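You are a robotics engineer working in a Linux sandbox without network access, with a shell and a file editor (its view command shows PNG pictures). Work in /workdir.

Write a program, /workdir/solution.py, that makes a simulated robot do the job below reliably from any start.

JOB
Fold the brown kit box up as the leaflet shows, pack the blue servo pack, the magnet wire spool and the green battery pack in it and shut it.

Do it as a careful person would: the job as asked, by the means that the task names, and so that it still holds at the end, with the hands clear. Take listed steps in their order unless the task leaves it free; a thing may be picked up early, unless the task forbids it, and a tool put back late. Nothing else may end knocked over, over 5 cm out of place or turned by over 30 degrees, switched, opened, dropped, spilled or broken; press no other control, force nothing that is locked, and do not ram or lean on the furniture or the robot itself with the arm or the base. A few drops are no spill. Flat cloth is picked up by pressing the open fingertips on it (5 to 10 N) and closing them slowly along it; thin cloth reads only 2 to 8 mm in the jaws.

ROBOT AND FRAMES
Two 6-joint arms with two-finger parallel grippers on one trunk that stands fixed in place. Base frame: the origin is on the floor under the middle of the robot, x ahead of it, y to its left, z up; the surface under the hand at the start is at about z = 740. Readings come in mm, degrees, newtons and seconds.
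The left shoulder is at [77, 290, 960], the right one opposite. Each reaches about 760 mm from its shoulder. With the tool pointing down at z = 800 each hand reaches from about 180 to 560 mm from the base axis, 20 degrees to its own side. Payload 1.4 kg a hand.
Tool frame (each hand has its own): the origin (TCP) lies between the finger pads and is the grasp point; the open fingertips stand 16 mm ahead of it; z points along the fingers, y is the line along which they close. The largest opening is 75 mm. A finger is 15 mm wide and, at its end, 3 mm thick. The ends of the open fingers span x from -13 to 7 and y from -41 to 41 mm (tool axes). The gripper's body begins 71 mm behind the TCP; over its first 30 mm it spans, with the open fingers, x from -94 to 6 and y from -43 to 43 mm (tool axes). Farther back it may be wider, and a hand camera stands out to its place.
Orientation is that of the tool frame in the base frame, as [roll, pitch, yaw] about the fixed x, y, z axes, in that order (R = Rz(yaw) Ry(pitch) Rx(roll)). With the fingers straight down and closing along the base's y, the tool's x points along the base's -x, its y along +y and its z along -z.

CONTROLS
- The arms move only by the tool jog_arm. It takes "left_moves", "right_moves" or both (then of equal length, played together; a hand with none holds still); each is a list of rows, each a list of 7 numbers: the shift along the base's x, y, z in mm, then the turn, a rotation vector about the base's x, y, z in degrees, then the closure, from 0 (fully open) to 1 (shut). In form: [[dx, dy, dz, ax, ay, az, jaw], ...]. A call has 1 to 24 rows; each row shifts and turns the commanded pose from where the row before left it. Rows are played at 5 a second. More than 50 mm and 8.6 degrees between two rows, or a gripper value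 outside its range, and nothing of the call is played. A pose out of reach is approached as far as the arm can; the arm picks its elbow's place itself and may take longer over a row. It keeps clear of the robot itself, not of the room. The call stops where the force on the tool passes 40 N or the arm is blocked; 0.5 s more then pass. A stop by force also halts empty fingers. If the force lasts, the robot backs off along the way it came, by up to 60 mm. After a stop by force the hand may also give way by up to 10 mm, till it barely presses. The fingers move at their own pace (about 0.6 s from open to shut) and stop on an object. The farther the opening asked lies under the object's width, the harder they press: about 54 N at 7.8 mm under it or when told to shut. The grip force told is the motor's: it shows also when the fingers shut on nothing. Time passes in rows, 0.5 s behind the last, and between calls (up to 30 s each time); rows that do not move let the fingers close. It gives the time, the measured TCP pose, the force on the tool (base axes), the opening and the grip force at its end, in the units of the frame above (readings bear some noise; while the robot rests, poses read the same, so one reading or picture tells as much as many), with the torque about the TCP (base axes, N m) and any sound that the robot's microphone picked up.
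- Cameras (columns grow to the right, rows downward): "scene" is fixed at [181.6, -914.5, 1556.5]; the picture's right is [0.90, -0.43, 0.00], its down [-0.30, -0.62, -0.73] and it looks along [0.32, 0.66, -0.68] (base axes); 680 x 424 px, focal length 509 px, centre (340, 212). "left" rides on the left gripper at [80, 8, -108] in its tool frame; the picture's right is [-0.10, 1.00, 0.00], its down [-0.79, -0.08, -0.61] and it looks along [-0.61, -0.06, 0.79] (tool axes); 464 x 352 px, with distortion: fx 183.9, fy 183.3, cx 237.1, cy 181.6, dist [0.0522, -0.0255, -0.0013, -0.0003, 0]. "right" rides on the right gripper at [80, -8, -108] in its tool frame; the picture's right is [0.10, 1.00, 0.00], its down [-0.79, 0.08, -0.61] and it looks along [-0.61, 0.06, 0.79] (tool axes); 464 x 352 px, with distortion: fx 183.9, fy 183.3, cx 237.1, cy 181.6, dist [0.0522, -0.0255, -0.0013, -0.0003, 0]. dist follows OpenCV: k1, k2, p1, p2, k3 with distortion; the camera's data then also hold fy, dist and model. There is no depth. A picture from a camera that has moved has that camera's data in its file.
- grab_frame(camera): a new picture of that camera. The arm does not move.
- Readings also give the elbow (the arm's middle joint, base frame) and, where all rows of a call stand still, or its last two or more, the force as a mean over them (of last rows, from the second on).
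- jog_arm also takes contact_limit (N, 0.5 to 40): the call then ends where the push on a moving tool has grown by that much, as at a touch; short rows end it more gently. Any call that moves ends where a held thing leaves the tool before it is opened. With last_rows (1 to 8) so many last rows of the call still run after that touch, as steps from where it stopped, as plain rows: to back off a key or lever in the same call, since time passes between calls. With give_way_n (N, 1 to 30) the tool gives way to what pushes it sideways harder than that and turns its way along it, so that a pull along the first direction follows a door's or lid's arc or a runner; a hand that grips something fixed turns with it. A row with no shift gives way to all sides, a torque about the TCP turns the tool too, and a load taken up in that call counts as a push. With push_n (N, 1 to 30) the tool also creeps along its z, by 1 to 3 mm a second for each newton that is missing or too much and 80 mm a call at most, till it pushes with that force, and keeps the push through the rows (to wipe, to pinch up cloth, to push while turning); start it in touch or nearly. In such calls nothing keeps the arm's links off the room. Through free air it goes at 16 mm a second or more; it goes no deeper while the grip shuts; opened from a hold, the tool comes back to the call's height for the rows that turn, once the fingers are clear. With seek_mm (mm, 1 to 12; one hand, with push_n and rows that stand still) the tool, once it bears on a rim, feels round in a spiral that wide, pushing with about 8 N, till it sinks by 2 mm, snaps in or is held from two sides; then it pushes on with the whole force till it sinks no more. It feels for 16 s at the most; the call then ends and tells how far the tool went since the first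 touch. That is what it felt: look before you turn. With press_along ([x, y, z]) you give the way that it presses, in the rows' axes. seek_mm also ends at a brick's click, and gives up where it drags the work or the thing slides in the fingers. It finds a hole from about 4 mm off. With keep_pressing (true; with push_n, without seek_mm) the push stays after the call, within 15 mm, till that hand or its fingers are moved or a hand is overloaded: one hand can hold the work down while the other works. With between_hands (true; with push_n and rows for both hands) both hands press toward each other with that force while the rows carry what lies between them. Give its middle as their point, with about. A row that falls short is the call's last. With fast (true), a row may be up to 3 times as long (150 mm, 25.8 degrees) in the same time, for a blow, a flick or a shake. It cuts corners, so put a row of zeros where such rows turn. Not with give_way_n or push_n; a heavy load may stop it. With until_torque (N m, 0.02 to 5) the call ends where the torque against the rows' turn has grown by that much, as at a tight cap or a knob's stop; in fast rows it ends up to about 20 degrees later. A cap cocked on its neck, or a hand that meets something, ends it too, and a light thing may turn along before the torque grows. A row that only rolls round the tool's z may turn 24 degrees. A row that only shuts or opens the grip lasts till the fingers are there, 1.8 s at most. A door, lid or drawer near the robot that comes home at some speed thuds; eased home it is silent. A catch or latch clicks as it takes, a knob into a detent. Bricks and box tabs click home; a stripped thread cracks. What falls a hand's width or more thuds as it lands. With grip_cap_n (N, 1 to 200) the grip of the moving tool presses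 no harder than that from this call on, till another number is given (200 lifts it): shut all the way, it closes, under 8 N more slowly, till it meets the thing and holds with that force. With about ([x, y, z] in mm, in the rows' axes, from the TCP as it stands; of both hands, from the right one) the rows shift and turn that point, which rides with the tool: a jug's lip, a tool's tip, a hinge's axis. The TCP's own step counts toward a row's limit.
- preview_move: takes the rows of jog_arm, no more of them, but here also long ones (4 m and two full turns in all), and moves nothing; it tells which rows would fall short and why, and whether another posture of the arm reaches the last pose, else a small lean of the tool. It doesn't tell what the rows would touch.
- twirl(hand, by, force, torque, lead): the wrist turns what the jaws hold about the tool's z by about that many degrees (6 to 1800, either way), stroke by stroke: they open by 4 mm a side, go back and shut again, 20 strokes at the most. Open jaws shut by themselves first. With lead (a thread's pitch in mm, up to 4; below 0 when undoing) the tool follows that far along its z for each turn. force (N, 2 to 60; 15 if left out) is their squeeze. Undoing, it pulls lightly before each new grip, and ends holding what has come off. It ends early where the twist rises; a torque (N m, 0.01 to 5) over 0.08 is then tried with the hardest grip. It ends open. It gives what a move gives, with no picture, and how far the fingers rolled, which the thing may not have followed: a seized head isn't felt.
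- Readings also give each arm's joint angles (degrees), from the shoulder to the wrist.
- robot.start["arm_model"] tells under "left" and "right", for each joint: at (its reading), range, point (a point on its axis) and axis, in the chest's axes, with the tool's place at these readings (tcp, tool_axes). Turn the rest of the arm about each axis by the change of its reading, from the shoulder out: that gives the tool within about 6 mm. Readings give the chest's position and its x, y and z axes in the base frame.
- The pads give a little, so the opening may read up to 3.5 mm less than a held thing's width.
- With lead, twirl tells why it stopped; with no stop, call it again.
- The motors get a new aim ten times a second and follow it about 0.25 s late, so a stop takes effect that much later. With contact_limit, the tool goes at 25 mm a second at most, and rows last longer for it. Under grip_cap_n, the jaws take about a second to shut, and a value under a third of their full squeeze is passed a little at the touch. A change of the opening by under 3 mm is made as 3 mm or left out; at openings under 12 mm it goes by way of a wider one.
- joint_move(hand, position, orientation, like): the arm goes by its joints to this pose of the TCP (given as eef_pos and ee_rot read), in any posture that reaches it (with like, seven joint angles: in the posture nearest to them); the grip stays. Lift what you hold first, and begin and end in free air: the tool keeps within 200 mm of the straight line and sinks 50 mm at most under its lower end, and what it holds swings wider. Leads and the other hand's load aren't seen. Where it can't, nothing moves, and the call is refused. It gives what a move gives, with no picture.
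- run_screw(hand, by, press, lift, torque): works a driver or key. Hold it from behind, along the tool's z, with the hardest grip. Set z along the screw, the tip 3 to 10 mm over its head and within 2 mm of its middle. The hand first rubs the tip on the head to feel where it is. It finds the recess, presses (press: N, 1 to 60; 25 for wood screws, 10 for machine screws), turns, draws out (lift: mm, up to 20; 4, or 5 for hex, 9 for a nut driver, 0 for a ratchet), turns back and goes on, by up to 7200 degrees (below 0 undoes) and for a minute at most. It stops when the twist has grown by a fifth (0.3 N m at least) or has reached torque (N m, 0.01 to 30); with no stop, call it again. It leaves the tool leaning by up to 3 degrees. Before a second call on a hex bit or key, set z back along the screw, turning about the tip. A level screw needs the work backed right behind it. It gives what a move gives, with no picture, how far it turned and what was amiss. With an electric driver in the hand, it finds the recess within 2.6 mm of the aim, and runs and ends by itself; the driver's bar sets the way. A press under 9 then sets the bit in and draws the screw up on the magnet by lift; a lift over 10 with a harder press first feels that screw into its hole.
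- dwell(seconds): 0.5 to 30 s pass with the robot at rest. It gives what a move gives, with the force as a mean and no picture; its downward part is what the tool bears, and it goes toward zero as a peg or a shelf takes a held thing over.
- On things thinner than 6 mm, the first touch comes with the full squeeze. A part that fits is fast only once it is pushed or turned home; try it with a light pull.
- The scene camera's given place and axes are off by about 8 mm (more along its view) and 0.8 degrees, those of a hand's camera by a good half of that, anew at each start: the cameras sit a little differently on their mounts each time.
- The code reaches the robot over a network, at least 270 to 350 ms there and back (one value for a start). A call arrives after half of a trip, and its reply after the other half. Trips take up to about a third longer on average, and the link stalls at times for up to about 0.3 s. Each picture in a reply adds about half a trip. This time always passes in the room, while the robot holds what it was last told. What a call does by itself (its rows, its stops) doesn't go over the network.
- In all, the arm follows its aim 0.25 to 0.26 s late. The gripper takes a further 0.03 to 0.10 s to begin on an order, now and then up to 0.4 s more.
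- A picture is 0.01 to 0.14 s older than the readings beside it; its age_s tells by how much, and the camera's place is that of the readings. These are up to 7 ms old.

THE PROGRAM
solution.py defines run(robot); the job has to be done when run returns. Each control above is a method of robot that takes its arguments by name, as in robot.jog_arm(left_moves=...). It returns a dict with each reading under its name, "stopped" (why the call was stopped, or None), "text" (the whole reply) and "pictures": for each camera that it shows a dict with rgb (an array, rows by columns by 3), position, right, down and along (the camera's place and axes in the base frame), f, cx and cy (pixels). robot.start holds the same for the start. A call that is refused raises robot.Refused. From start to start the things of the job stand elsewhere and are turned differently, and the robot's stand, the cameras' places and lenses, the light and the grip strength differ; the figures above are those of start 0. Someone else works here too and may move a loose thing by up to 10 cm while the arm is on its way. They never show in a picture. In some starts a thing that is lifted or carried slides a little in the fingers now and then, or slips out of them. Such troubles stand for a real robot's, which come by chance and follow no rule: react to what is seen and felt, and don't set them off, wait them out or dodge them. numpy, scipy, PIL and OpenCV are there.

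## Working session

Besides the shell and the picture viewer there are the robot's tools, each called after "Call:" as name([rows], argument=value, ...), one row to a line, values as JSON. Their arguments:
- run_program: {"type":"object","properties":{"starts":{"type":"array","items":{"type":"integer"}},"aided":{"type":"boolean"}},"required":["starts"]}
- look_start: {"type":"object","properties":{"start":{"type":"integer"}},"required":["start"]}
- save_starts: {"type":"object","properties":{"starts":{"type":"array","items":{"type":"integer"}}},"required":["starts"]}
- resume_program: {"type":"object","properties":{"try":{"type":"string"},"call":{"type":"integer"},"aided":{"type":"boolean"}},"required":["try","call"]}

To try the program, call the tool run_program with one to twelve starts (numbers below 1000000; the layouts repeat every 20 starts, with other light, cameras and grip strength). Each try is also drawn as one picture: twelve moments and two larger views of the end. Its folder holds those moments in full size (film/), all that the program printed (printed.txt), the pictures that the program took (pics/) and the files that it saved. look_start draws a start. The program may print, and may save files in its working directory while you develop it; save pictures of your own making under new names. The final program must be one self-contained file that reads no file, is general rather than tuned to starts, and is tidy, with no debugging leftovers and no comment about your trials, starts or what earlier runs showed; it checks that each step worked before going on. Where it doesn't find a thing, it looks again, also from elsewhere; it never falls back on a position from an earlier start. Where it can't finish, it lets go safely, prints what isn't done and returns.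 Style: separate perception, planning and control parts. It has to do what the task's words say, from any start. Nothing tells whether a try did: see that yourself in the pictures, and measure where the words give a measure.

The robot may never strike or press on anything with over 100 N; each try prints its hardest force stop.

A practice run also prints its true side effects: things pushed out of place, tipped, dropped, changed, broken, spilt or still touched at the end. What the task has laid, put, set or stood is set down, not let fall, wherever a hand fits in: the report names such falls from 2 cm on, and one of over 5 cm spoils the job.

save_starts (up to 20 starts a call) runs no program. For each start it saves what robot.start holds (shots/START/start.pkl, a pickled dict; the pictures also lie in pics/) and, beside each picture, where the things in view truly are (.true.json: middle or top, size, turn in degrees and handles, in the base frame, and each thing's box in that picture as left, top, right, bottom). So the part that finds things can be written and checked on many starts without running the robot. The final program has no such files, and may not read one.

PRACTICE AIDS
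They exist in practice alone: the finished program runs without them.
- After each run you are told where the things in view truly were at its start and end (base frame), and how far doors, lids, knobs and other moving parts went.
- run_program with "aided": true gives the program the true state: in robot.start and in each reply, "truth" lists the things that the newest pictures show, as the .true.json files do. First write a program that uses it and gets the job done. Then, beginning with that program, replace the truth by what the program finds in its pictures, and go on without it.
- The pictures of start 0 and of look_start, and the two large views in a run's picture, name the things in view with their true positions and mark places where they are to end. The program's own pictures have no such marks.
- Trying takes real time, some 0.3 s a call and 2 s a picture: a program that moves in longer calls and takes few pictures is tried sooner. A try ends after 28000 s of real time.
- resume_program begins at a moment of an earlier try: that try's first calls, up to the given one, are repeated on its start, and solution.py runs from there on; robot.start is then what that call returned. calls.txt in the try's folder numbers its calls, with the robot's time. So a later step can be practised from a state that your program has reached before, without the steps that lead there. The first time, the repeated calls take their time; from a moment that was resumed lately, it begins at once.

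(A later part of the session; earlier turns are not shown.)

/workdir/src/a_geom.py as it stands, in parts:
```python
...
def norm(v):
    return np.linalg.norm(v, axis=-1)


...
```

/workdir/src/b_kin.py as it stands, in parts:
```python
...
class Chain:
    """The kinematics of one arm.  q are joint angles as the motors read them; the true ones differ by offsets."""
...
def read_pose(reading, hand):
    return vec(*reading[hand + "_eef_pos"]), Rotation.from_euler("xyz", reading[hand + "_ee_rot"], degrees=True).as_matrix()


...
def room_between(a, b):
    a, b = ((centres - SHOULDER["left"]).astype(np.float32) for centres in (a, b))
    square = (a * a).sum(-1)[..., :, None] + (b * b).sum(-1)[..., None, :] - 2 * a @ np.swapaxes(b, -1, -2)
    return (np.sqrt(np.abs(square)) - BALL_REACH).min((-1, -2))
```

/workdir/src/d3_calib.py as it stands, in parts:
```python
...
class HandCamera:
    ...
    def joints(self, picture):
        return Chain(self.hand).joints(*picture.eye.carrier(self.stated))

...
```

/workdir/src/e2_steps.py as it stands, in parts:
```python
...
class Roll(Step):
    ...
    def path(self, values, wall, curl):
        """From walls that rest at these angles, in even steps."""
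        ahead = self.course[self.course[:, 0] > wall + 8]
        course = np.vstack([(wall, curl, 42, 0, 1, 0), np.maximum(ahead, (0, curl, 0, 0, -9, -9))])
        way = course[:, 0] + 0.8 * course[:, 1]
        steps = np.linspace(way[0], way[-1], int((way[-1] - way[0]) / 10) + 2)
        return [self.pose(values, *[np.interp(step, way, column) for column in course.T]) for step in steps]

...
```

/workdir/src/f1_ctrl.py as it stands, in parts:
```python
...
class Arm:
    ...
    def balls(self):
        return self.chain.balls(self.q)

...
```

```bash
cd /workdir && python dev/rp.py 062 15 186 260 fs,ns,ffe,nfe | grep -E "^(19[3-6]|22[5-9]|23[0-9]|24[0-3]|249|25[0-7]) "; for s in 12 6; do echo "-- $s"; python dev/lv.py 062 $s 23 | grep -v " P .*side" | cut -c1-150; done
```

```text
193 l n10 [-5 121 0][-5 195 -1] z[-1 -1] w75/74 G0 F[1 -2 21] (404,114,-7) ffe=0 nfe=-0 fs=81 ns=76  
194 l n5 [-2 119 0][-2 183 -1] z[-2 -1] w64/57 G13 F[0 3 17] (404,117,-6) ffe=0 nfe=-0 fs=81 ns=76  
195 l n14 [8 118 3][7 152 37] z[-1 45] w48/47 G0 F[-4 1 17] (405,118,-7) ffe=0 nfe=-0 fs=53 ns=76  
196 l n13 [11 117 75][10 190 74] z[2 -1] w73/73 G0 F[1 -0 -2] (405,118,-7) ffe=0 nfe=-0 fs=65 ns=76  
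226 l n11 [80 122 26][82 123 26] z[-4 -2] w2/0 G27 F[5 -0 -0] (405,112,-7) ffe=2 fs=85  
227 l n24 [67 40 27][64 42 28] z[-7 2] w3/0 G28 F[-8 5 2] (393,104,-1) ffe=146 fs=80  
228 l n13 [45 79 31][45 81 31] z[-5 -1] w2/0 G23 F[2 0 -2] (393,104,-1) ffe=88 fs=81  
229 l n7 [45 64 66][46 90 65] z[-4 -2] w26/26 G0 F[5 -1 -0] (393,104,-1) ffe=81 fs=81  
231 l n4 [34 64 68][36 96 67] z[-2 -2] w32/32 G0 F[6 -1 -0] (393,104,-1) ffe=81 fs=81  
233 l n10 [32 83 36][32 85 36] z[-5 -1] w2/0 G27 F[-5 2 1] (393,104,-1) ffe=84 fs=81  
234 l n24 [41 50 34][40 52 34] z[-4 -0] w2/0 G27 F[3 -1 -0] (392,105,0) ffe=119 fs=84  
235 l n3 [34 72 35][33 75 35] z[-5 -0] w2/0 G26 F[4 -1 1] (392,105,0) ffe=94 fs=83  
236 l n7 [36 57 74][35 84 74] z[-3 -1] w26/26 G0 F[3 -1 0] (392,105,0) ffe=88 fs=82  
238 l n14 [-67 115 70][-99 113 69] z[3 -0] w32/32 G0 F[2 -1 -0] (392,105,0) nfe=-0 ns=76  
240 l n11 [-89 119 30][-91 118 30] z[4 0] w2/0 G27 F[2 -1 0] (393,105,-1) nfe=-4 ns=87  
241 l n24 [-85 92 32][-85 92 32] z[2 1] w0/0 G17 F[-0 -0 -0] (399,60,-11) nfe=1 ns=76  row 18 (left hand): the held thing left the tool;
242 l n22 [-73 116 37][-73 116 37] z[3 1] w0/0 G17 F[4 -1 -2] (397,60,-11) nfe=0 ns=63  
243 l n7 [-75 104 76][-82 129 76] z[2 1] w26/26 G0 F[1 -1 -1] (397,60,-11) nfe=0  
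249 l n11 [-88 118 32][-90 118 31] z[4 0] w2/0 G27 F[-3 1 0] (397,60,-11) nfe=-2 ns=87  
250 l n24 [-91 42 27][-91 42 27] z[3 4] w0/0 G18 F[1 -1 -0] (347,10,-56) ns=67 fs=82 nfe=1 ffe=87  row 24 (left hand): the held thing left the tool;
251 l n16 [-98 93 34][-98 93 34] z[3 3] w0/0 G18 F[3 0 -1] (346,14,-55) nfe=-2 fs=82 ns=66 ffe=87  
252 l n7 [-78 79 73][-96 98 73] z[2 2] w26/26 G0 F[0 -0 -2] (346,25,-53) fs=82 nfe=-2 ns=63 ffe=87  
254 l n9 [-74 120 71][-106 119 70] z[2 -0] w32/32 G0 F[2 2 -0] (346,25,-53) fs=82 nfe=-2 ns=63 ffe=87  
256 l n11 [-93 119 37][-95 118 36] z[5 0] w2/0 G26 F[-2 -1 2] (348,19,-55) nfe=-3 fs=81 ns=84 ffe=87  
257 l n24 [-96 82 39][-96 82 39] z[5 3] w0/0 G40 F[2 2 1] (353,-9,-66) fs=91 nfe=1 ns=69 ffe=87  row 12 (left hand): the held thing left the tool;
-- 12

81 station (272,55,34) -> (361,105,2) -12>23 4s
83 TOW  l ['far side', (81.0), 180] -0 0 r24 |l fs 83/82
131 == snapshot 1
134 PRESS_DOWN  r -180 20 -17 3 12 -25 r10
137 FOLD_EAR far back ear l 90 15 r16 82 0
138 NOTE [('left hand out of reach, approached as far as the arm can', 'row 2 (row 2: the arm would meet the other arm; short by 12.0 mm an |l fbe 87/
144 NOTE [('left hand out of reach, approached as far as the arm can', 'row 16 (row 16: the arm would meet the other arm; short by 3.0 mm a
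145 FOLD_EAR near back ear l -90 0 r12 76 0 |l ns 75/75 nbe -1/-1
154 PRESS_DOWN  r -180 40 -26 9 4 -21 r14
157 FOLD_EAR near back ear l -90 0 r14 75 0 |l nbe 86/85
166 P wall top l 180 0 -0 r24 <12 12 12> |l wt -1/2(9) iw -1/-1(8) fs 80/66 |l wt -1/2(6) iw -0/-1(7) fs 77/66
173 P wall top l 180 0 -0 r24 <12 12 12> |l wt 1/4(9) iw -1/-1(8) fs 74/66 |l wt 2/4(6) iw -1/-1(7)
180 P wall top l 180 0 -0 r24 <12 12 12> |l wt 4/4(9) iw -2/-1(8) |l wt 4/4(6) iw -2/-1(7)
187 P wall top l 180 0 -0 r24 <12 12 12> |l wt 6/4(9) iw -3/-1(8) |l wt 6/4(6) iw -3/-1(7)
194 P wall top l 180 0 -0 r24 <12 12 10> |l wt 6/5(8) iw -4/-1(8) |l wt 6/5(6) iw -3/-1(7)
201 P wall top l 180 0 -0 r24 <12 12 11> |l wt 8/5(8) iw -4/-0(8) |l wt 8/5(6) iw -5/-0(7)
208 P wall top l 180 0 -0 r24 <12 12 11> |l wt 15/15(8) iw -4/-1(8) |l wt 15/15(6) iw -4/-1(7)
215 P wall top l 180 0 0 r24 <15 15 14> |l wt 19/19(8) iw -5/-1(8) |r wt 19(8) iw -5/-1(8)
223 PRESS_DOWN  r -180 0 1 -11 -1 2 r24 |l wt 19/19(5) iw -5/-1(6)
226 FOLD_EAR far front ear l -90 0 r24 67 1 |l wt 19/20(5) iw -5/-1(6) ffe 69/67 |l wt 20/20(4) iw -4/-1(5)
233 FOLD_EAR far front ear l -90 0 r24 68 68 |l iw -2/-1(4) ffe 81/81 |l iw -2/-1(4)
240 FOLD_EAR far front ear l -90 0 r24 81 82 |l ffe 85/86
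247 FOLD_EAR near front ear l 90 43 r24 78 0 |l ns 66/76 nfe 5/-2
252 station (236,-48,-47) -> (322,53,-14) -24>24 2s
256 TOW  l ['far side', (86.0), 0] 1 2 r24 |l fs 81/83 nbe 83/68 |r nbe 83/68
263 PRESS_DOWN  r -180 3 2 17 4 -0 r24 |l nbe 83/68
266 FOLD_EAR near front ear l 90 0 r24 72 2 |l ns 63/74(8) nfe 5/-2 nbe 83/67
271 station (249,-32,-42) -> (332,39,-19) -21>24 2s |l ns 65/74(4) nbe 83/67
276 TOW  l ['far side', (86.0), 180] -0 0 r24 |l fs 94/83 nbe 81/67 |r nbe 80/67
283 PRESS_DOWN  r -180 5 -2 5 3 2 r24
286 FOLD_EAR near front ear l 90 0 r24 71 3 |l ns 64/71(8) nfe 4/-2(4) nbe 80/69 |l ns 59/71 nfe 5/-2 nbe 80/69
293 ABORT Failed('the near front ear is not folded')
293 end fbe=85 fs=83 ns=71 ffe=85 wt=20 nbe=69 cpu 64
-- 6

55 station (309,-26,6) -> (371,20,12) -46>23 4s |l m0.64/35 (310,-29,6)T(312,-31,4) 
57 TOW  l ['far side', (76.0), 180] 0 -1 r24 |l fs 75/77
97 == snapshot 1
97 station (396,23,10) -> (398,23,1) 3>24 4s
99 TOW  l ['near side', (76.0), 0] -0 0 r24 |l ns 76/76
104 PRESS_DOWN  l 135 -1 6 15 -3 5 r24
107 FOLD_EAR far back ear r 90 0 r23 75 0 |r fbe 84/84
114 FOLD_EAR near back ear r -90 19 r24 76 0 |r nbe 87/86
121 station (394,28,0) -> (389,21,-11) 3>24 3s
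124 TOW  l ['near side', (77.0), 0] -0 0 r24 |l ns 76/77
129 P wall top l 180 -1 -3 r24 <12 12 13> |l wt 11/14(9) iw -0/-1(9) |l wt 11/14(6) iw -1/-1(7)
137 P wall top l 180 1 -3 r24 <15 15 14> |l wt 17/18(8) iw -2/0(8) |l wt 17/18(6) iw -2/0(7)
144 P wall top l 180 3 -3 r24 <16 16 15> |l wt 21/21(8) iw -3/2(8) |l wt 21/21(6) iw -3/2(7)
151 P wall top l 180 5 -3 r24 <17 17 16> |l wt 23/23(8) iw -3/2(8) |r wt 23(8) iw -3(8)
159 PRESS_DOWN  r -180 1 -3 -7 1 1 r24 |l wt 25/23(5) iw -2/2(6)
162 FOLD_EAR far front ear l -90 0 r24 68 0 |l wt 26/24(4) iw -1/2(5) ffe 85/85 |l wt 25/24 iw -1/2(4)
169 FOLD_EAR near front ear l 90 0 r24 77 0 |l iw -0/2(4) ns 70/67(4) nfe -2/-2
176 FOLD_EAR near front ear l 90 0 r24 68 0 |l ns 60/60 nfe -1/-2
184 FOLD_EAR near front ear l 90 0 r21 60 0 |l ns 65/66 nfe 2/1
190 ABORT Failed('the near front ear is not folded')
190 end fs=77 ffe=84 fbe=83 wt=24 ns=66 iw=2 nbe=85 cpu 51
```

```bash
cd /workdir && cat > /tmp/q.py <<'E'
import sys; sys.path.insert(0,'/workdir/dev')
from data import *
np.set_printoptions(precision=0,suppress=True,linewidth=200)
for st,calls in ((15,(141,142,146,153,157,159,160)),(12,(135,136,138,139,144,146,147))):
    d='/workdir/runs/062_start%d'%st; log=pickle.load(open(d+'/log.pkl','rb')); off={h:pickle.load(open(d+'/snap_0.pkl','rb'))['cams'][h][0] for h in HANDS}
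    for i in calls:
        k,kw,r=log[i]
        if k!='jog_arm': continue
        q={h:Chain(h).joints(*read_pose(r,h)) for h in HANDS}
        B={h:Chain(h,off[h]).balls(q[h]) for h in HANDS}; N={h:Chain(h).balls(q[h]) for h in HANDS}
        D=norm(B['left'][:,None]-B['right'][None])-BALL_REACH; a,b=np.unravel_index(D.argmin(),D.shape)
        print(st,i,'cal %.0f nom %.0f'%(D.min(),room_between(N['left'],N['right'])),BALLS[a],BALLS[b],r['left_eef_pos'],r['right_eef_pos'],[v[:150] for kk,v in r.items() if 'out of reach' in kk and isinstance(v,str)])
E
python /tmp/q.py; python dev/rp.py 062 12 145 149 ns,nbe; sed -n 60,93p src/d4_table.py
```

```text
15 142 cal 352 nom 352 [  0. -54. -55. -28.   3.] [   0.   95.    2. -125.   10.] [290.2, 342.4, 923.6] [361.1, -109.1, 756.1] []
15 146 cal 89 nom 85 [  0. -91. -59. -59.   5.] [  0.   6.  51. -29.   6.] [448.8, 55.4, 777.3] [360.8, -102.4, 755.5] []
15 153 cal 87 nom 83 [  0.  -5. -40.  29.   6.] [ 0. -5. 40. 29.  6.] [426.6, 44.6, 778.5] [359.7, -101.5, 755.6] []
15 157 cal 10 nom 13 [  0. -89.   8. -62.   8.] [   0.   95.    2. -125.   10.] [300.7, -9.8, 848.9] [359.7, -101.6, 755.2] []
15 159 cal 12 nom 14 [  0. -89.   8. -62.   8.] [   0.   95.    2. -125.   10.] [312.6, -18.9, 837.4] [359.1, -100.8, 755.2] []
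15 160 cal 5 nom 1 [  0. -89.   8. -62.   8.] [   0.   95.    2. -125.   10.] [281.1, -80.3, 854.7] [367.6, -99.0, 759.0] []
12 135 cal 381 nom 374 [  0. -91. -59. -59.   5.] [  0.   1.  60. -66.   5.] [297.6, 348.6, 919.1] [424.8, -91.4, 750.6] []
12 136 cal 18 nom 6 [   0.   95.    2. -125.   10.] [  2.   0.   0. -58.  46.] [484.4, -17.8, 829.7] [424.7, -91.3, 750.6] []
12 138 cal 16 nom 4 [   0.   95.    2. -125.   10.] [  2.   0.   0. -58.  46.] [496.0, -13.2, 819.6] [424.7, -91.3, 750.6] ['row 2 (row 2: the arm would meet the other arm; short by 12.0 mm and 1.0 degrees)']
12 139 cal 49 nom 37 [  0. -91. -59. -59.   5.] [  0. -52.  63. -76.   3.] [481.0, 69.6, 804.4] [424.7, -91.2, 750.6] []
12 144 cal 37 nom 28 [  2.  -9. -19. -71.  29.] [   3.   15.   42. -215.   40.] [323.7, -21.5, 830.0] [424.6, -91.2, 750.5] ['row 16 (row 16: the arm would meet the other arm; short by 3.0 mm and 2.0 degrees)']
12 146 cal 27 nom 28 [  0. -54.  55. -28.   3.] [  0.   6.  51. -29.   6.] [330.7, -24.9, 795.0] [424.6, -91.2, 750.5] []
12 147 cal 36 nom 26 [  2.  -9. -19. -71.  29.] [   3.   15.   42. -215.   40.] [332.2, -20.4, 832.3] [424.5, -91.2, 750.5] []
146 l n11 [-77 -119 40][-77 -119 40] z[3 -1] w0/0 G0 F[1 -3 -1] (394,104,3) nbe=-1 ns=75  
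147 l n7 [-89 -117 77][-63 -112 78] z[2 0] w26/26 G0 F[0 0 -2] (394,104,3) nbe=-1 ns=75  
149 r n5 [4 -202 74][4 -202 74] z[-11 26] w0/0 G35 F[-0 0 -1] (394,104,3) nbe=-1 ns=75  
    def __init__(self, cells, top):
        outside, inside = (cv2.distanceTransform(mask.astype(np.uint8), cv2.DIST_L2, 5) for mask in (~cells, cells))
        self.distance, self.top = np.minimum(CELL * (outside - inside + cells - 0.5), 999).astype(np.float32), TABLE_Z + top

    def room(self, points):
        beside = sample(self.distance - 99, (points - CELLS[0, 0])[..., :2] / CELL) + 99
        above = points[..., 2] - self.top
        return np.hypot(np.maximum(beside, 0), np.maximum(above, 0)) + np.minimum(np.maximum(beside, above), 0)


def box_slabs(frame, angles, panels=ALL_PANELS):
    """The standing panels, in layers."""
    points = Shape(angles).rim_points()
    slabs = []
    for low, high in zip((12, 60, 90, 120, 150), (60, 90, 120, 150, 300)):
        layers = [points[(RIMS.panel == number) & (points[:, 2] > low)] for number in panels]
        layers = [layer for layer in layers if len(layer)]
        if layers:
            top = min(np.vstack(layers)[:, 2].max(), high)
            slabs.append(Slab(np.any([patch(frame.to_base(layer), 4) for layer in layers], 0), top))
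    return slabs


def find_clutter(views, frame, parts):
    """All cells but those of the free stretch of table round the blank.  views are pictures with their eyes."""
    blank = Shape(np.zeros(len(PANELS))).rim_points()
    blank = np.any([patch(frame.to_base(blank[RIMS.panel == number]), 8) for number in ALL_PANELS], 0)
    free = [blank] + [patch(place.origin[None], 56) for place in parts]
    for picture, eye in views:
        steep = norm(CELLS - eye.place) < 2.6 * (eye.place[2] - TABLE_Z)
        free.append(steep & (sample(picture.table * picture.clear, picture.project(eye, CELLS)) > 0.6))
    free = cv2.morphologyEx(np.any(free, 0).astype(np.uint8), cv2.MORPH_CLOSE, disc(4))
    labels = cv2.connectedComponents(cv2.morphologyEx(free, cv2.MORPH_OPEN, disc(20)))[1]
    return Slab(labels != np.bincount(labels[blank]).argmax(), CLUTTER_HEIGHT)
```

```bash
cd /workdir && python dev/lv.py 062 3 100 | grep -v " P .*side" | cut -c1-130 | head -40; python dev/lv.py 062 3 0 400 v | awk '/ROLL_OVER/{n++} n==1' | cut -c1-110 | head -30
```

```text
106 == snapshot 1
109 PRESS_DOWN  r -180 9 -5 -43 9 -28 r16
112 FOLD_EAR far back ear l 90 7 r21 75 0 |l fbe 80/77
119 FOLD_EAR far back ear l 90 11 r24 75 79 |l fbe 85/85
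124 station (359,44,-31) -> (381,60,-3) -9>24 3s
128 TOW  l ['far side', (75.0), 180] 0 0 r24 |l fs 75/75
134 PRESS_DOWN  r -180 38 -28 13 15 -26 r21
137 FOLD_EAR near back ear l -90 0 r24 76 0 |l nbe 85/85
146 P wall top l 180 0 -0 r24 <12 12 12> |l wt -2/1(9) iw -2/-0(8) fs 74/62 |l wt -1/1(6) iw -1/-0(7) fs 71/62
153 P wall top l 180 0 -0 r24 <12 12 13> |l wt 4/4(9) iw -2/-1(8) fs 70/62 |l wt 4/4(6) iw -2/-1(7)
160 P wall top l 180 0 -0 r24 <12 12 13> |l wt 9/10(8) iw -3/-1(8) |l wt 10/10(6) iw -3/-1(7)
168 P wall top l 180 0 -0 r24 <12 12 13> |l wt 18/17(8) iw -3/-1(8) |l wt 18/17(6) iw -4/-1(7)
175 P wall top l 180 0 -0 r24 <16 16 15> |l wt 21/20(8) iw -4/0(8) |l wt 22/20(6) iw -4/0(7)
182 P wall top l 180 0 -0 r24 <16 16 16> |l wt 24/22(8) iw -4/2(8) |r wt 24(8) iw -4(8)
190 PRESS_DOWN  r -180 2 -0 -16 -1 -0 r24 |l wt 25/22(5) iw -4/2(6)
193 FOLD_EAR far front ear l -90 0 r16 62 1 |l wt 23/20(5) iw -5(5) ffe 78/77 |l wt 23/20(4) iw -5/2(4)
200 FOLD_EAR far front ear l -90 0 r24 67 78 |l iw -4(4) ffe 84/84
207 FOLD_EAR near front ear l 90 29 r24 79 0 |l ns 74/69 nfe 1/0
214 FOLD_EAR near front ear l 90 19 r24 70 1 |l nfe 86/85
221 == snapshot 2
221 station (376,25,6) -> (371,12,-4) 3>24 1s
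223 TOW  l ['near side', (80.0), 0] -0 0 r24 |l ns 79/78
229 PRESS_DOWN  r -30 -6 -1 -75 -4 -20 r19
232 ROLL_OVER  l 0 -9 1 r24 0 23 |l fw 69/72 wt 29/69(6) iw 61/15(7) |l fw 69/54 wt 22/40(5) iw 50/9(5)
260 ROLL_OVER  l 0 -3 -1 r24 69 66 |l fw 29/35(9) wt 24/30(10) iw 19/7(12) |l fw 36/35 wt 20/30(8) iw 14/7(8) |l wt 22/30(6) iw 15
280 ROLL_OVER  l 0 -4 0 r24 37 35 |l fw 60/61 wt 37/40(9) iw 65/63(9) |l fw 60/52 wt 34/40(6) iw 65/63(6)
303 ROLL_OVER  l 0 -1 -1 r24 60 91 |l fw 51/51 wt 48/40(9) iw 59/63(8)
318 ABORT Failed("the front wall's tabs are not in their slots")
318 end iw=63 wt=40 nbe=84 fw=51 fbe=83 nfe=85 ffe=84 ns=78 fs=75 cpu 53
232 ROLL_OVER  l 0 -9 1 r24 0 23
233 l g[-9 169 2] e[-1 -3 2] F[3 0 -3] w0/0 iw=2 wt=20 nbe=84 fbe=83 ns=78 fs=73 nfe=85 ffe=84
234 l g[-9 165 19] e[-2 -3 -1] F[4 2 -2] w0/0 iw=4 wt=25 nbe=84 fbe=83 fw=4 ns=78 nfe=85 fs=73 ffe=84
235 l g[-9 157 34] e[-2 -3 -1] F[1 1 -3] w0/0 iw=5 wt=30 nbe=84 fw=8 fbe=83 ns=78 nfe=85 ffe=84 fs=73
236 l g[-9 148 46] e[-1 -1 -3] F[2 1 -4] w2/3 iw=7 bw=2 wt=35 nbe=84 fw=11 fbe=83 ns=78 nfe=85 ffe=84 fs=73
237 l g[-9 138 57] e[-1 1 -1] F[3 4 -4] w6/7 iw=9 bw=3 wt=41 nbe=84 fw=15 fbe=83 ns=78 nfe=85 ffe=84 fs=73
238 l g[-9 127 65] e[-0 1 -0] F[4 4 -2] w9/10 iw=10 bw=3 wt=44 nbe=84 fw=24 fbe=83 nfe=85 ns=78 ffe=84 fs=73
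239 l g[-9 117 71] e[-0 -0 -0] F[3 3 -2] w15/15 iw=10 wt=43 nbe=84 fw=37 fbe=83 nfe=85 ffe=84 ns=78 fs=73
240 l g[-9 106 75] e[-0 -0 -1] F[5 3 -2] w22/22 iw=10 wt=42 nbe=84 fw=48 fbe=83 nfe=85 ffe=84 ns=78 fs=73
241 l g[-9 95 77] e[-1 -0 1] F[4 3 -1] w30/30 iw=10 wt=41 nbe=84 fw=56 fbe=83 nfe=85 ffe=84 ns=78 fs=73
242 l g[-9 84 78] e[-2 -0 0] F[3 2 1] w36/37 iw=10 wt=41 nbe=84 fw=65 fbe=83 nfe=85 ffe=84 ns=78 fs=73
243 l g[-9 73 77] e[-2 -2 1] F[1 2 2] w40/40 iw=9 wt=40 fw=75 nbe=84 nfe=86 fbe=83 ffe=84 ns=78 fs=73
244 l g[-9 63 75] e[-2 -2 3] F[-1 2 4] w42/43 wt=39 iw=9 fw=83 nbe=84 nfe=88 fbe=83 ffe=89 ns=78 fs=73
245 l g[-9 54 71] e[-2 -4 3] F[-1 3 4] w46/44 wt=38 iw=9 fw=92 nbe=84 nfe=99 fbe=83 ffe=103 ns=78 fs=73
246 l g[-9 45 67] e[-3 -2 3] F[-3 3 4] w46/45 wt=46 iw=12 fw=94 nbe=84 nfe=109 fbe=83 ffe=109 ns=78 fs=75
247 l g[-9 42 60] e[-2 -1 5] F[-2 4 5] w46/44 wt=53 iw=13 fw=95 nbe=84 nfe=120 fbe=83 ffe=115 ns=78 fs=78
248 l g[-9 40 54] e[-1 -2 8] F[-0 6 11] w43/42 wt=55 iw=15 fw=95 nbe=84 nfe=118 fbe=83 ffe=116 ns=78 fs=78
249 l g[-9 40 47] e[-1 -2 13] F[-2 7 12] w40/39 wt=56 iw=16 fw=95 nbe=84 nfe=119 fbe=83 ffe=117 ns=78 fs=79
250 l g[-9 42 41] e[-1 -4 18] F[-3 8 16] w37/36 wt=57 iw=17 fw=95 nbe=84 nfe=120 fbe=83 ffe=118 ns=79 fs=80
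251 l g[-9 45 35] e[-0 -7 23] F[-3 6 18] w34/32 wt=58 iw=19 fw=94 nbe=84 nfe=120 fbe=83 ffe=118 ns=80 fs=80
252 l g[-9 49 30] e[-0 -12 27] F[-3 5 19] w26/27 iw=20 wt=58 fw=94 nbe=84 nfe=121 fbe=83 ffe=119 ns=80 fs=81
253 l g[-9 55 25] e[0 -15 30] F[-2 4 20] w23/22 iw=22 wt=59 fw=94 nbe=84 fbe=83 nfe=121 ffe=120 ns=81 fs=81
254 l g[-9 60 23] e[1 -18 33] F[1 -1 22] w18/16 iw=21 wt=61 fw=94 nbe=84 fbe=83 nfe=122 ffe=120 ns=82 fs=82
255 l g[-9 67 21] e[1 -21 34] F[-2 -2 19] w10/10 iw=19 wt=64 fw=93 nbe=84 fbe=83 nfe=121 ffe=120 ns=82 fs=83
256 l g[-9 67 21] e[2 -19 33] F[-0 -2 19] w0/0 iw=17 wt=67 fw=93 nbe=84 fbe=83 nfe=121 ffe=121 ns=83 fs=83
257 l g[-9 67 72] e[3 -7 2] F[1 -1 -1] w24/24 iw=15 wt=69 nbe=84 fw=72 fbe=83 nfe=87 ffe=89 ns=79 fs=78 |l fw 
```

```bash
cd /workdir && python dev/lv.py 062 3 0 400 v | awk '/ROLL_OVER/{n++} n>=3' | sed -E 's/ (nbe|fbe|bw)=-?[0-9]+//g; s/\|.*//' | awk '{printf "%s", $1" "$3" "$4" "$5" "$6" "$7" "$8" "$9" "$10" "$11" "$12; for(k=0;k<1;k++){n=split("fw wt iw ffe nfe fs ns",K," "); for(j=1;j<=n;j++) for(i=13;i<=NF;i++) if($i ~ "^"K[j]"=") printf " %s",$i}; print ""}' | tail -n +9 | head -34
```

```text
288 g[-4 55 72] e[-3 -1 -1] F[-2 2 5] w45/44 fw=86 wt=52 iw=11 ffe=98 nfe=95 fs=76 ns=78
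289 g[-4 46 67] e[-3 -0 -0] F[-5 4 6] w45/45 fw=93 wt=53 iw=13 ffe=108 nfe=104 fs=78 ns=80
290 g[-4 42 61] e[-3 2 3] F[-0 7 8] w45/44 fw=93 wt=53 iw=18 ffe=110 nfe=105 fs=79 ns=81
291 g[-4 40 55] e[-2 2 7] F[2 7 11] w42/43 fw=92 wt=58 iw=20 ffe=112 nfe=107 fs=81 ns=82
292 g[-4 40 48] e[-2 1 11] F[-1 8 14] w39/40 fw=92 wt=60 iw=21 ffe=112 nfe=108 fs=82 ns=83
293 g[-4 42 41] e[-1 -0 16] F[-1 7 16] w36/37 fw=92 wt=63 iw=22 ffe=113 nfe=108 fs=84 ns=84
294 g[-4 45 35] e[-1 -3 19] F[-2 7 17] w32/32 fw=92 wt=66 iw=24 ffe=113 nfe=108 fs=85 ns=85
295 g[-4 49 30] e[-0 -6 23] F[-3 6 19] w30/28 fw=91 wt=69 iw=25 ffe=112 nfe=108 fs=87 ns=87
296 g[-4 54 26] e[-0 -8 26] F[-1 4 19] w30/22 fw=91 wt=69 iw=28 ffe=113 nfe=108 fs=88 ns=87
297 g[-4 60 23] e[0 -9 27] F[1 -0 21] w30/16 fw=91 wt=68 iw=31 ffe=112 nfe=108 fs=89 ns=88
298 g[-4 67 21] e[1 -10 29] F[1 -1 20] w29/10 fw=91 wt=69 iw=32 ffe=112 nfe=107 fs=90 ns=89
299 g[-4 67 21] e[0 -1 28] F[0 -1 20] w8/0 fw=90 wt=64 iw=116 ffe=90 nfe=90 fs=88 ns=88
300 g[-4 67 72] e[-0 2 -2] F[1 0 -1] w24/24 fw=61 wt=40 iw=63 ffe=82 nfe=85 fs=80 ns=79
303 l 0 -1 -1 r24 60 91   
304 g[-1 74 65] e[-2 -5 4] F[1 -0 2] w0/0 fw=52 wt=40 iw=63 ffe=82 nfe=84 fs=75 ns=78
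305 g[-1 63 64] e[0 -6 12] F[-2 2 7] w20/20 fw=52 wt=41 iw=64 ffe=84 nfe=84 fs=75 ns=78
306 g[-1 53 61] e[0 -13 27] F[-1 2 13] w40/40 fw=58 wt=41 iw=64 ffe=94 nfe=88 fs=76 ns=78
307 g[-1 43 57] e[-0 -20 30] F[-2 -1 14] w44/45 fw=74 wt=42 iw=64 ffe=118 nfe=110 fs=82 ns=82
308 g[-1 40 51] e[1 -26 24] F[-0 -2 9] w40/41 fw=79 wt=43 iw=64 ffe=126 nfe=118 fs=87 ns=86
309 g[-1 41 45] e[1 -28 22] F[-3 -1 14] w40/38 fw=78 wt=45 iw=65 ffe=127 nfe=117 fs=90 ns=89
310 g[-1 43 39] e[2 -30 21] F[-3 -1 15] w36/35 fw=80 wt=46 iw=65 ffe=129 nfe=120 fs=92 ns=90
311 g[-1 46 34] e[3 -29 22] F[-2 -0 16] w29/31 fw=80 wt=46 iw=65 ffe=129 nfe=119 fs=92 ns=90
312 g[-1 50 29] e[3 -30 24] F[-2 -0 16] w26/27 fw=79 wt=46 iw=65 ffe=128 nfe=118 fs=92 ns=90
313 g[-1 55 25] e[3 -30 26] F[-3 -1 16] w22/22 fw=79 wt=46 iw=65 ffe=128 nfe=118 fs=92 ns=90
314 g[-1 61 22] e[4 -29 27] F[-1 -4 19] w15/16 fw=79 wt=47 iw=65 ffe=127 nfe=117 fs=92 ns=90
315 g[-1 67 21] e[4 -28 29] F[-2 -4 18] w9/10 fw=78 wt=47 iw=65 ffe=126 nfe=117 fs=92 ns=90
316 g[-1 67 21] e[4 -22 28] F[1 -3 18] w0/0 fw=78 wt=47 iw=65 ffe=126 nfe=116 fs=92 ns=90
317 g[-1 67 72] e[-3 -1 -1] F[1 -1 -2] w23/24 fw=51 wt=40 iw=63 ffe=84 nfe=85 fs=75 ns=78
318 Failed("the front wall's tabs are not in their slots") 
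318 iw=63 wt=40 fw=51 nfe=85 ffe=84 ns=78 fs=75 cpu 53 
```

```bash
cd /workdir && python dev/rp.py 062 15 120 137 fs | cut -c1-120; python dev/rp.py 062 15 70 75 ns | cut -c1-120; python dev/lv.py 062 12 60 131 | cut -c1-100 | tail -7
```

```text
121 l n10 [52 16 3][126 17 4] z[0 8] w75/75 G0 F[-2 1 17] (353,96,9) fs=43  
122 l n10 [60 15 3][135 16 4] z[1 8] w75/75 G0 F[-3 1 19] (353,96,9) fs=43  
123 l n5 [59 13 4][116 14 4] z[-0 7] w57/56 G0 F[1 -1 14] (354,96,9) fs=48  
124 l n7 [59 13 5][98 14 17] z[17 8] w41/40 G0 F[2 -4 14] (354,96,9) fs=85  
125 l n20 [66 13 4][72 14 10] z[43 9] w8/8 G5 F[1 0 20] (354,96,9) fs=136  
126 l n13 [61 19 75][100 20 74] z[-1 9] w39/39 G0 F[-1 -0 -2] (354,96,9) fs=75  
128 l n3 [66 22 70][141 24 69] z[-1 9] w75/75 G0 F[-6 6 -0] (354,96,9) fs=75  
130 l n12 [37 20 4][110 21 22] z[13 9] w75/75 G0 F[-1 -0 19] (354,96,9) fs=75  
131 l n10 [49 16 4][121 17 23] z[14 9] w75/75 G0 F[-0 -2 19] (354,96,9) fs=75  
132 l n10 [43 19 4][115 20 23] z[14 9] w74/75 G0 F[-0 1 20] (354,96,9) fs=75  
133 l n5 [43 19 5][102 19 20] z[14 9] w61/60 G0 F[4 -2 15] (354,96,9) fs=77  
134 l n3 [44 19 5][97 20 18] z[13 9] w54/54 G0 F[2 -1 14] (354,96,9) fs=84  
135 l n23 [60 18 14][67 19 22] z[47 11] w10/12 G2 F[2 1 1] (354,96,9) fs=137  row 17 (left hand): the held thing left th
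136 l n9 [55 18 7][63 18 15] z[46 10] w12/12 G7 F[3 0 18] (354,96,9) fs=141  
137 l n13 [44 21 72][100 21 71] z[-1 9] w55/56 G0 F[-0 -1 -2] (352,94,9) fs=81  
71 l n10 [-131 12 5][-57 14 4] z[-0 -23] w75/75 G0 F[-3 1 21] (390,60,0) ns=40  
72 l n5 [-113 12 5][-55 13 4] z[-0 -22] w58/57 G1 F[-5 1 19] (389,60,0) ns=54  
73 l n8 [-94 13 20][-56 14 4] z[-20 -24] w41/39 G0 F[-3 1 12] (390,60,0) ns=94  
74 l n19 [-72 15 9][-67 15 3] z[-41 -24] w7/8 G6 F[-3 -1 13] (389,60,0) ns=138  
75 l n13 [-95 12 77][-57 13 76] z[-0 -23] w39/39 G0 F[2 -2 0] (395,59,0) ns=76  
83 TOW  l ['far side', (81.0), 180] -0 0 r24 |l fs 83/82
89 P near side l 0 -27 10 r24 <12 17 15 n2> |l ns 2/3(8) |l ns 0/3
99 P near side l 0 -27 8 r24 <12 12 8> |l ns 14/14(8) |l ns 14/14
108 P near side l 0 -26 8 r24 <18 18 15> |l ns 27/23(5) |l ns 23/23
117 P near side l 0 -27 11 r24 <20 20 17> |l ns 36/36
124 P near side l 0 -20 15 r23 <26 26 23> |l ns 75/76
131 == snapshot 1
```

```bash
cd /workdir; ls; wc -l src/*; cat dev/ed.py; cat solution.py; cat dev/hook.py
```

```text
dev
o
old
pics
runs
shots
solution.py
src
start0
t.py
view
   123 src/a_geom.py
   103 src/b_kin.py
   151 src/c_box.py
   107 src/d1_sight.py
   184 src/d2_fit.py
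    67 src/d3_calib.py
    93 src/d4_table.py
   143 src/d5_watch.py
   206 src/e1_room.py
   353 src/e2_steps.py
   207 src/f1_ctrl.py
   190 src/f2_hands.py
   399 src/g_job.py
  2326 total
def sub(path, old, new):
    path='/workdir/src/'+path+'.py'; s=open(path).read(); assert s.count(old)==1,(path,old,s.count(old)); open(path,'w').write(s.replace(old,new))
def between(path, a, b, new):
    path='/workdir/src/'+path+'.py'; s=open(path).read(); i=s.index(a); j=s.index(b,i) if b else len(s); open(path,'w').write(s[:i]+new+s[j:])
exec(open('/workdir/dev/hook.py').read())
VERBOSE={'roll_over','shut_lid'}
def main(job):
    steps_from(job)
run=wrapped(main)
"""development wrapper: builds the program from src/, logs, and compares with the truth"""
import sys,glob,pickle,time,traceback
exec(''.join(open(f).read() for f in sorted(glob.glob('/workdir/src/*.py'))))
np.set_printoptions(precision=1,suppress=True,linewidth=220)
def tname(n):
    n=n.replace('brown kit box','').strip()
    return {'':'floor','lid flap':'flap'}.get(n,n.replace('left','far').replace('right','near').replace('lid wing','wing'))
SHORT=dict(zip(PANEL_NAMES,'floor fw wt iw bw lid flap fs ffe fbe fwg ns nfe nbe nwg'.split()))
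class Spy:
    def __init__(s,robot):
        s.robot=robot; s.start=robot.start; s.Refused=robot.Refused; s.T={}; s.log=[]; s.n=0; s.time=0; s.take('start',{},robot.start)
    def take(s,k,kw,r):
        s.seen={tname(t['name']):t for t in r.get('truth',[])}; s.T.update(s.seen); s.log.append((k,kw,r)); s.time=r.get('time_s',s.time)
        ex=[(a,v) for a,v in r.items() if not any(a.endswith(x) for x in ['_pos','_rot','_force','_torque','_width',' angles','_elbow','position','axes',' force']) and a not in ('text','truth','pictures','time_s','arm_model') and v is not None and 'joints allow' not in a and 'so far' not in a and 'left the tool' not in str(v)]
        if ex and k in('jog_arm','joint_move','dwell') and not r.get('stopped'): P('NOTE',str(ex)[:130])
        return r
    def __getattr__(s,k):
        def f(**kw):
            s.n+=1; return s.take(k,kw,getattr(s.robot,k)(**kw))
        return f
    def frame(s):
        b=s.T.get('floor'); return b and Frame(vec(*b['centre'][:2],740),wrap(b['yaw']+180))
SPY=JOB=None; VERBOSE=set(); STACK=[]; BASEN=0
def P(*a): print('%d/%.0f'%(SPY.n+BASEN,SPY.time) if SPY else '',*a)
def F(f): return '(%.0f,%.0f,%.0f)'%(*f.origin[:2],f.yaw)
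def truth(names=None): return ' '.join('%s=%.0f'%(SHORT[n],t['now']) for n,t in SPY.seen.items() if 'now' in t and abs(t['now'])>1.5 and (names is None or n in names))
def tpart(p,inbox):
    t=SPY.T.get(p.name)
    if not t: return ''
    f=Frame(vec(*t['centre']),t.get('yaw',0)); return F(SPY.frame().relative(f) if inbox else f)+('' if t['centre'][2]<758 else 'z%.0f'%t['centre'][2])
def patch_(cls,name,after=None,before=None):
    f=getattr(cls,name) if cls else globals()[name]
    def g(*a,**k):
        ctx=before(*a,**k) if before else None; STACK.append(name); t=time.process_time()
        try: r=f(*a,**k)
        finally: STACK.pop()
        if after: after(r,ctx,time.process_time()-t,*a,**k)
        return r
    setattr(cls,name,g) if cls else globals().__setitem__(name,g)
def _see(r,d0,t,w,hand):
    s=LAST[0]; tf=SPY.frame(); tr=lambda n:SPY.seen.get(n,{}).get('now')
    folds=' '.join('%s %.0f%s(%.0f)'%(SHORT[n],w.angles[k],'' if tr(n) is None else '/%.0f'%tr(n),w.doubts[k]) for k,n in enumerate(PANEL_NAMES) if d0[k]>KNOWN or (tr(n) is not None and abs(tr(n)-w.angles[k])>7))
    P(' see',hand[0],'m%.2f/%.0f'%(s.match,s.support),'NONE' if r is None else F(w.frame)+' z%+.0f'%(r.origin[2]-740),'T'+F(tf) if tf else '',folds)
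LAST=[None]
patch_(BoxFit,'solve',lambda r,*a,**k:LAST.__setitem__(0,r if LAST[0] is None or r.match>=LAST[0].match else LAST[0]))
patch_(Watch,'see_box',_see,lambda w,h:(LAST.__setitem__(0,None),w.doubts.copy())[1])
patch_(Watch,'survey',lambda r,c,t,w,*a:P('survey',r,F(w.frame),'T'+F(SPY.frame()) if SPY.frame() else '',[(p.name[:4],F(f)) for p,f in w.places.items()],[c.offsets for c in w.chains.values()],'%.0fs'%t))
patch_(Watch,'see_parts',lambda r,c,t,w,h,ps:P(' parts',h[0],' '.join('%s %s T%s'%(p.name[:4],(F(w.packed[p])+'in' if p in w.packed else F(r[p])) if p in r else '-',tpart(p,p in w.packed)) for p in ps)))
patch_(None,'choose_station',lambda r,c,t,site,o,steps,later=():r and P('station',F(site.frame),'->',F(r),'%.0f>%.0f'%tuple(rate_stations(site,steps,vec(*[(*f.origin[:2],f.yaw) for f in (site.frame,r)]))),'%.0fs'%t))
CH=[None]
patch_(None,'choose',lambda r,*a,**k:CH.__setitem__(0,r)); patch_(None,'plan_carry',lambda r,*a,**k:CH.__setitem__(0,r[1]))
patch_(Job,'let_go',None,lambda j:P('LETGO'))
def _stroke(name):
    def before(h,arm,*a):
        st=CH[0]; P(name.upper(),getattr(getattr(a[0],'crease',a[0]),'panel',getattr(a[0],'name','')) if a else '',arm.hand[0],' '.join('%.0f'%v if np.ndim(v)==0 and not isinstance(v,tuple) else str([getattr(u,'panel',np.round(u) if isinstance(u,float) else u) for u in v]).replace('np.float64','') for v in st.values) if st else '','room %.0f'%st.room if st else '',*['%.0f'%x for x in a[2:] if isinstance(x,(float,bool,np.bool_,int))])
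    patch_(Hands,name,None,before)
for n in vars(Hands).copy():
    if n not in('withdraw','push_lid','let_go','plant','follow') and n[0]!='_': _stroke(n)
def _play(r,arms,t,rig,*a,**k):
    if VERBOSE&set(STACK) and 'travel' not in STACK:
        for x in arms: P('    %s g%s e%s F%s w%.0f/%.0f'%(x.hand[0],x.goal.round(0),(x.tip-x.goal).round(0),x.felt.round(0),x.width,x.gap),truth(WATCHED))
WATCHED=None
patch_(Rig,'play',_play,lambda rig,*a,**k:[x for x in rig.arms.values() if x.rows]); patch_(Rig,'travel')
def snapshot(tag):
    w,rig=JOB.watch,JOB.rig; rb=w.robot; w.robot=rig.robot=None
    import copy
    st=dict(n=SPY.n+BASEN,T=SPY.T,cams={h:(c.chain.offsets,c.mount.place,c.mount.axes,c.stated.place,c.stated.axes) for h,c in w.cameras.items()},pal={h:vars(p) for h,p in w.palettes.items()},
        frame=vars(w.frame),drift=w.drift,angles=w.angles.copy(),doubts=w.doubts.copy(),clutter=w.clutter[0].distance<0,places={p.name:vars(f) for p,f in w.places.items()},packed={p.name:vars(f) for p,f in w.packed.items()},
        arms={h:dict(lag_up=a.lag_up,lag_down=a.lag_down,command=a.command,gap=a.gap,rest=a in JOB.resting) for h,a in rig.arms.items()},reading={k:v for k,v in rig.reading.items() if k!='pictures'},
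        latest={h:{k:v for k,v in vars(p).items() if k!='eye'} for h,p in w.latest.items()})
    w.robot=rig.robot=rb; pickle.dump(st,open('snap_%s.pkl'%tag,'wb')); P('== snapshot',tag)
def restore(robot,path):
    global BASEN
    st=pickle.load(open(path,'rb')); BASEN=st['n']; SPY.T={**st['T'],**SPY.T}
    HandCamera.__init__=lambda s,hand,start:(setattr(s,'hand',hand),setattr(s,'chain',Chain(hand,st['cams'][hand][0])),setattr(s,'mount',Eye(*st['cams'][hand][1:3])),setattr(s,'stated',Eye(*st['cams'][hand][3:])))[0]
    robot.start={**st['reading'],**robot.start}; job=Job(robot); w=job.watch
    w.palettes={h:Palette(**p) for h,p in st['pal'].items()}; w.frame=Frame(**st['frame']); w.drift,w.angles,w.doubts=st['drift'],st['angles'],st['doubts']; w.clutter=[Slab(st['clutter'],CLUTTER_HEIGHT)]
    w.places={p:Frame(**st['places'][p.name]) for p in PARTS if p.name in st['places']}
    w.packed={p:Frame(**st['packed'][p.name]) for p in PARTS if p.name in st.get('packed',{})}
    for h,d in st['latest'].items(): w.latest[h]=p=Picture.__new__(Picture); vars(p).update(d)
    for h,d in st['arms'].items():
        a=job.rig[h]; a.take_up(d['command']); a.lag_up,a.lag_down,a.gap=d['lag_up'],d['lag_down'],d['gap']; a.frame=w.frame
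        if d['rest']: job.resting.add(a)
    return job
def steps_from(job,first=0,last=99):
    for k,st in list(enumerate(job.steps()))[first:last]:
        job.persist(*st[1:]); job.rest(*job.holding); snapshot(str(k))
    job.rest(*job.rig.arms.values()); SPY.grab_frame(camera='scene')
_Stopped=Stopped.__init__
def _st(s,*a): _Stopped(s,*a); P('STOP',str(a)[:110])
Stopped.__init__=_st
def wrapped(f,snap=None):
    def run(robot):
        global SPY,JOB
        sys.stdout=open('out.txt','w',buffering=1); SPY=Spy(robot)
        try: JOB=restore(SPY,snap(robot) if callable(snap) else snap) if snap else Job(SPY); f(JOB)
        except (Stopped,Failed) as e: P('ABORT',repr(e)[:300])
        except Exception: P('CRASH',traceback.format_exc()[-1500:])
        finally:
            P('end',truth(),'cpu %.0f'%time.process_time()); pickle.dump(SPY.log,open('log.pkl','wb'))
    return run
patch_(Hands,'plant',lambda r,n,t,h,arm,p,v:P('  plant want %.0f aim %.0f got %.0f n%d F%s'%(p.inside,*r,SPY.n-n,arm.felt.round(0))),lambda *a:SPY.n)
```

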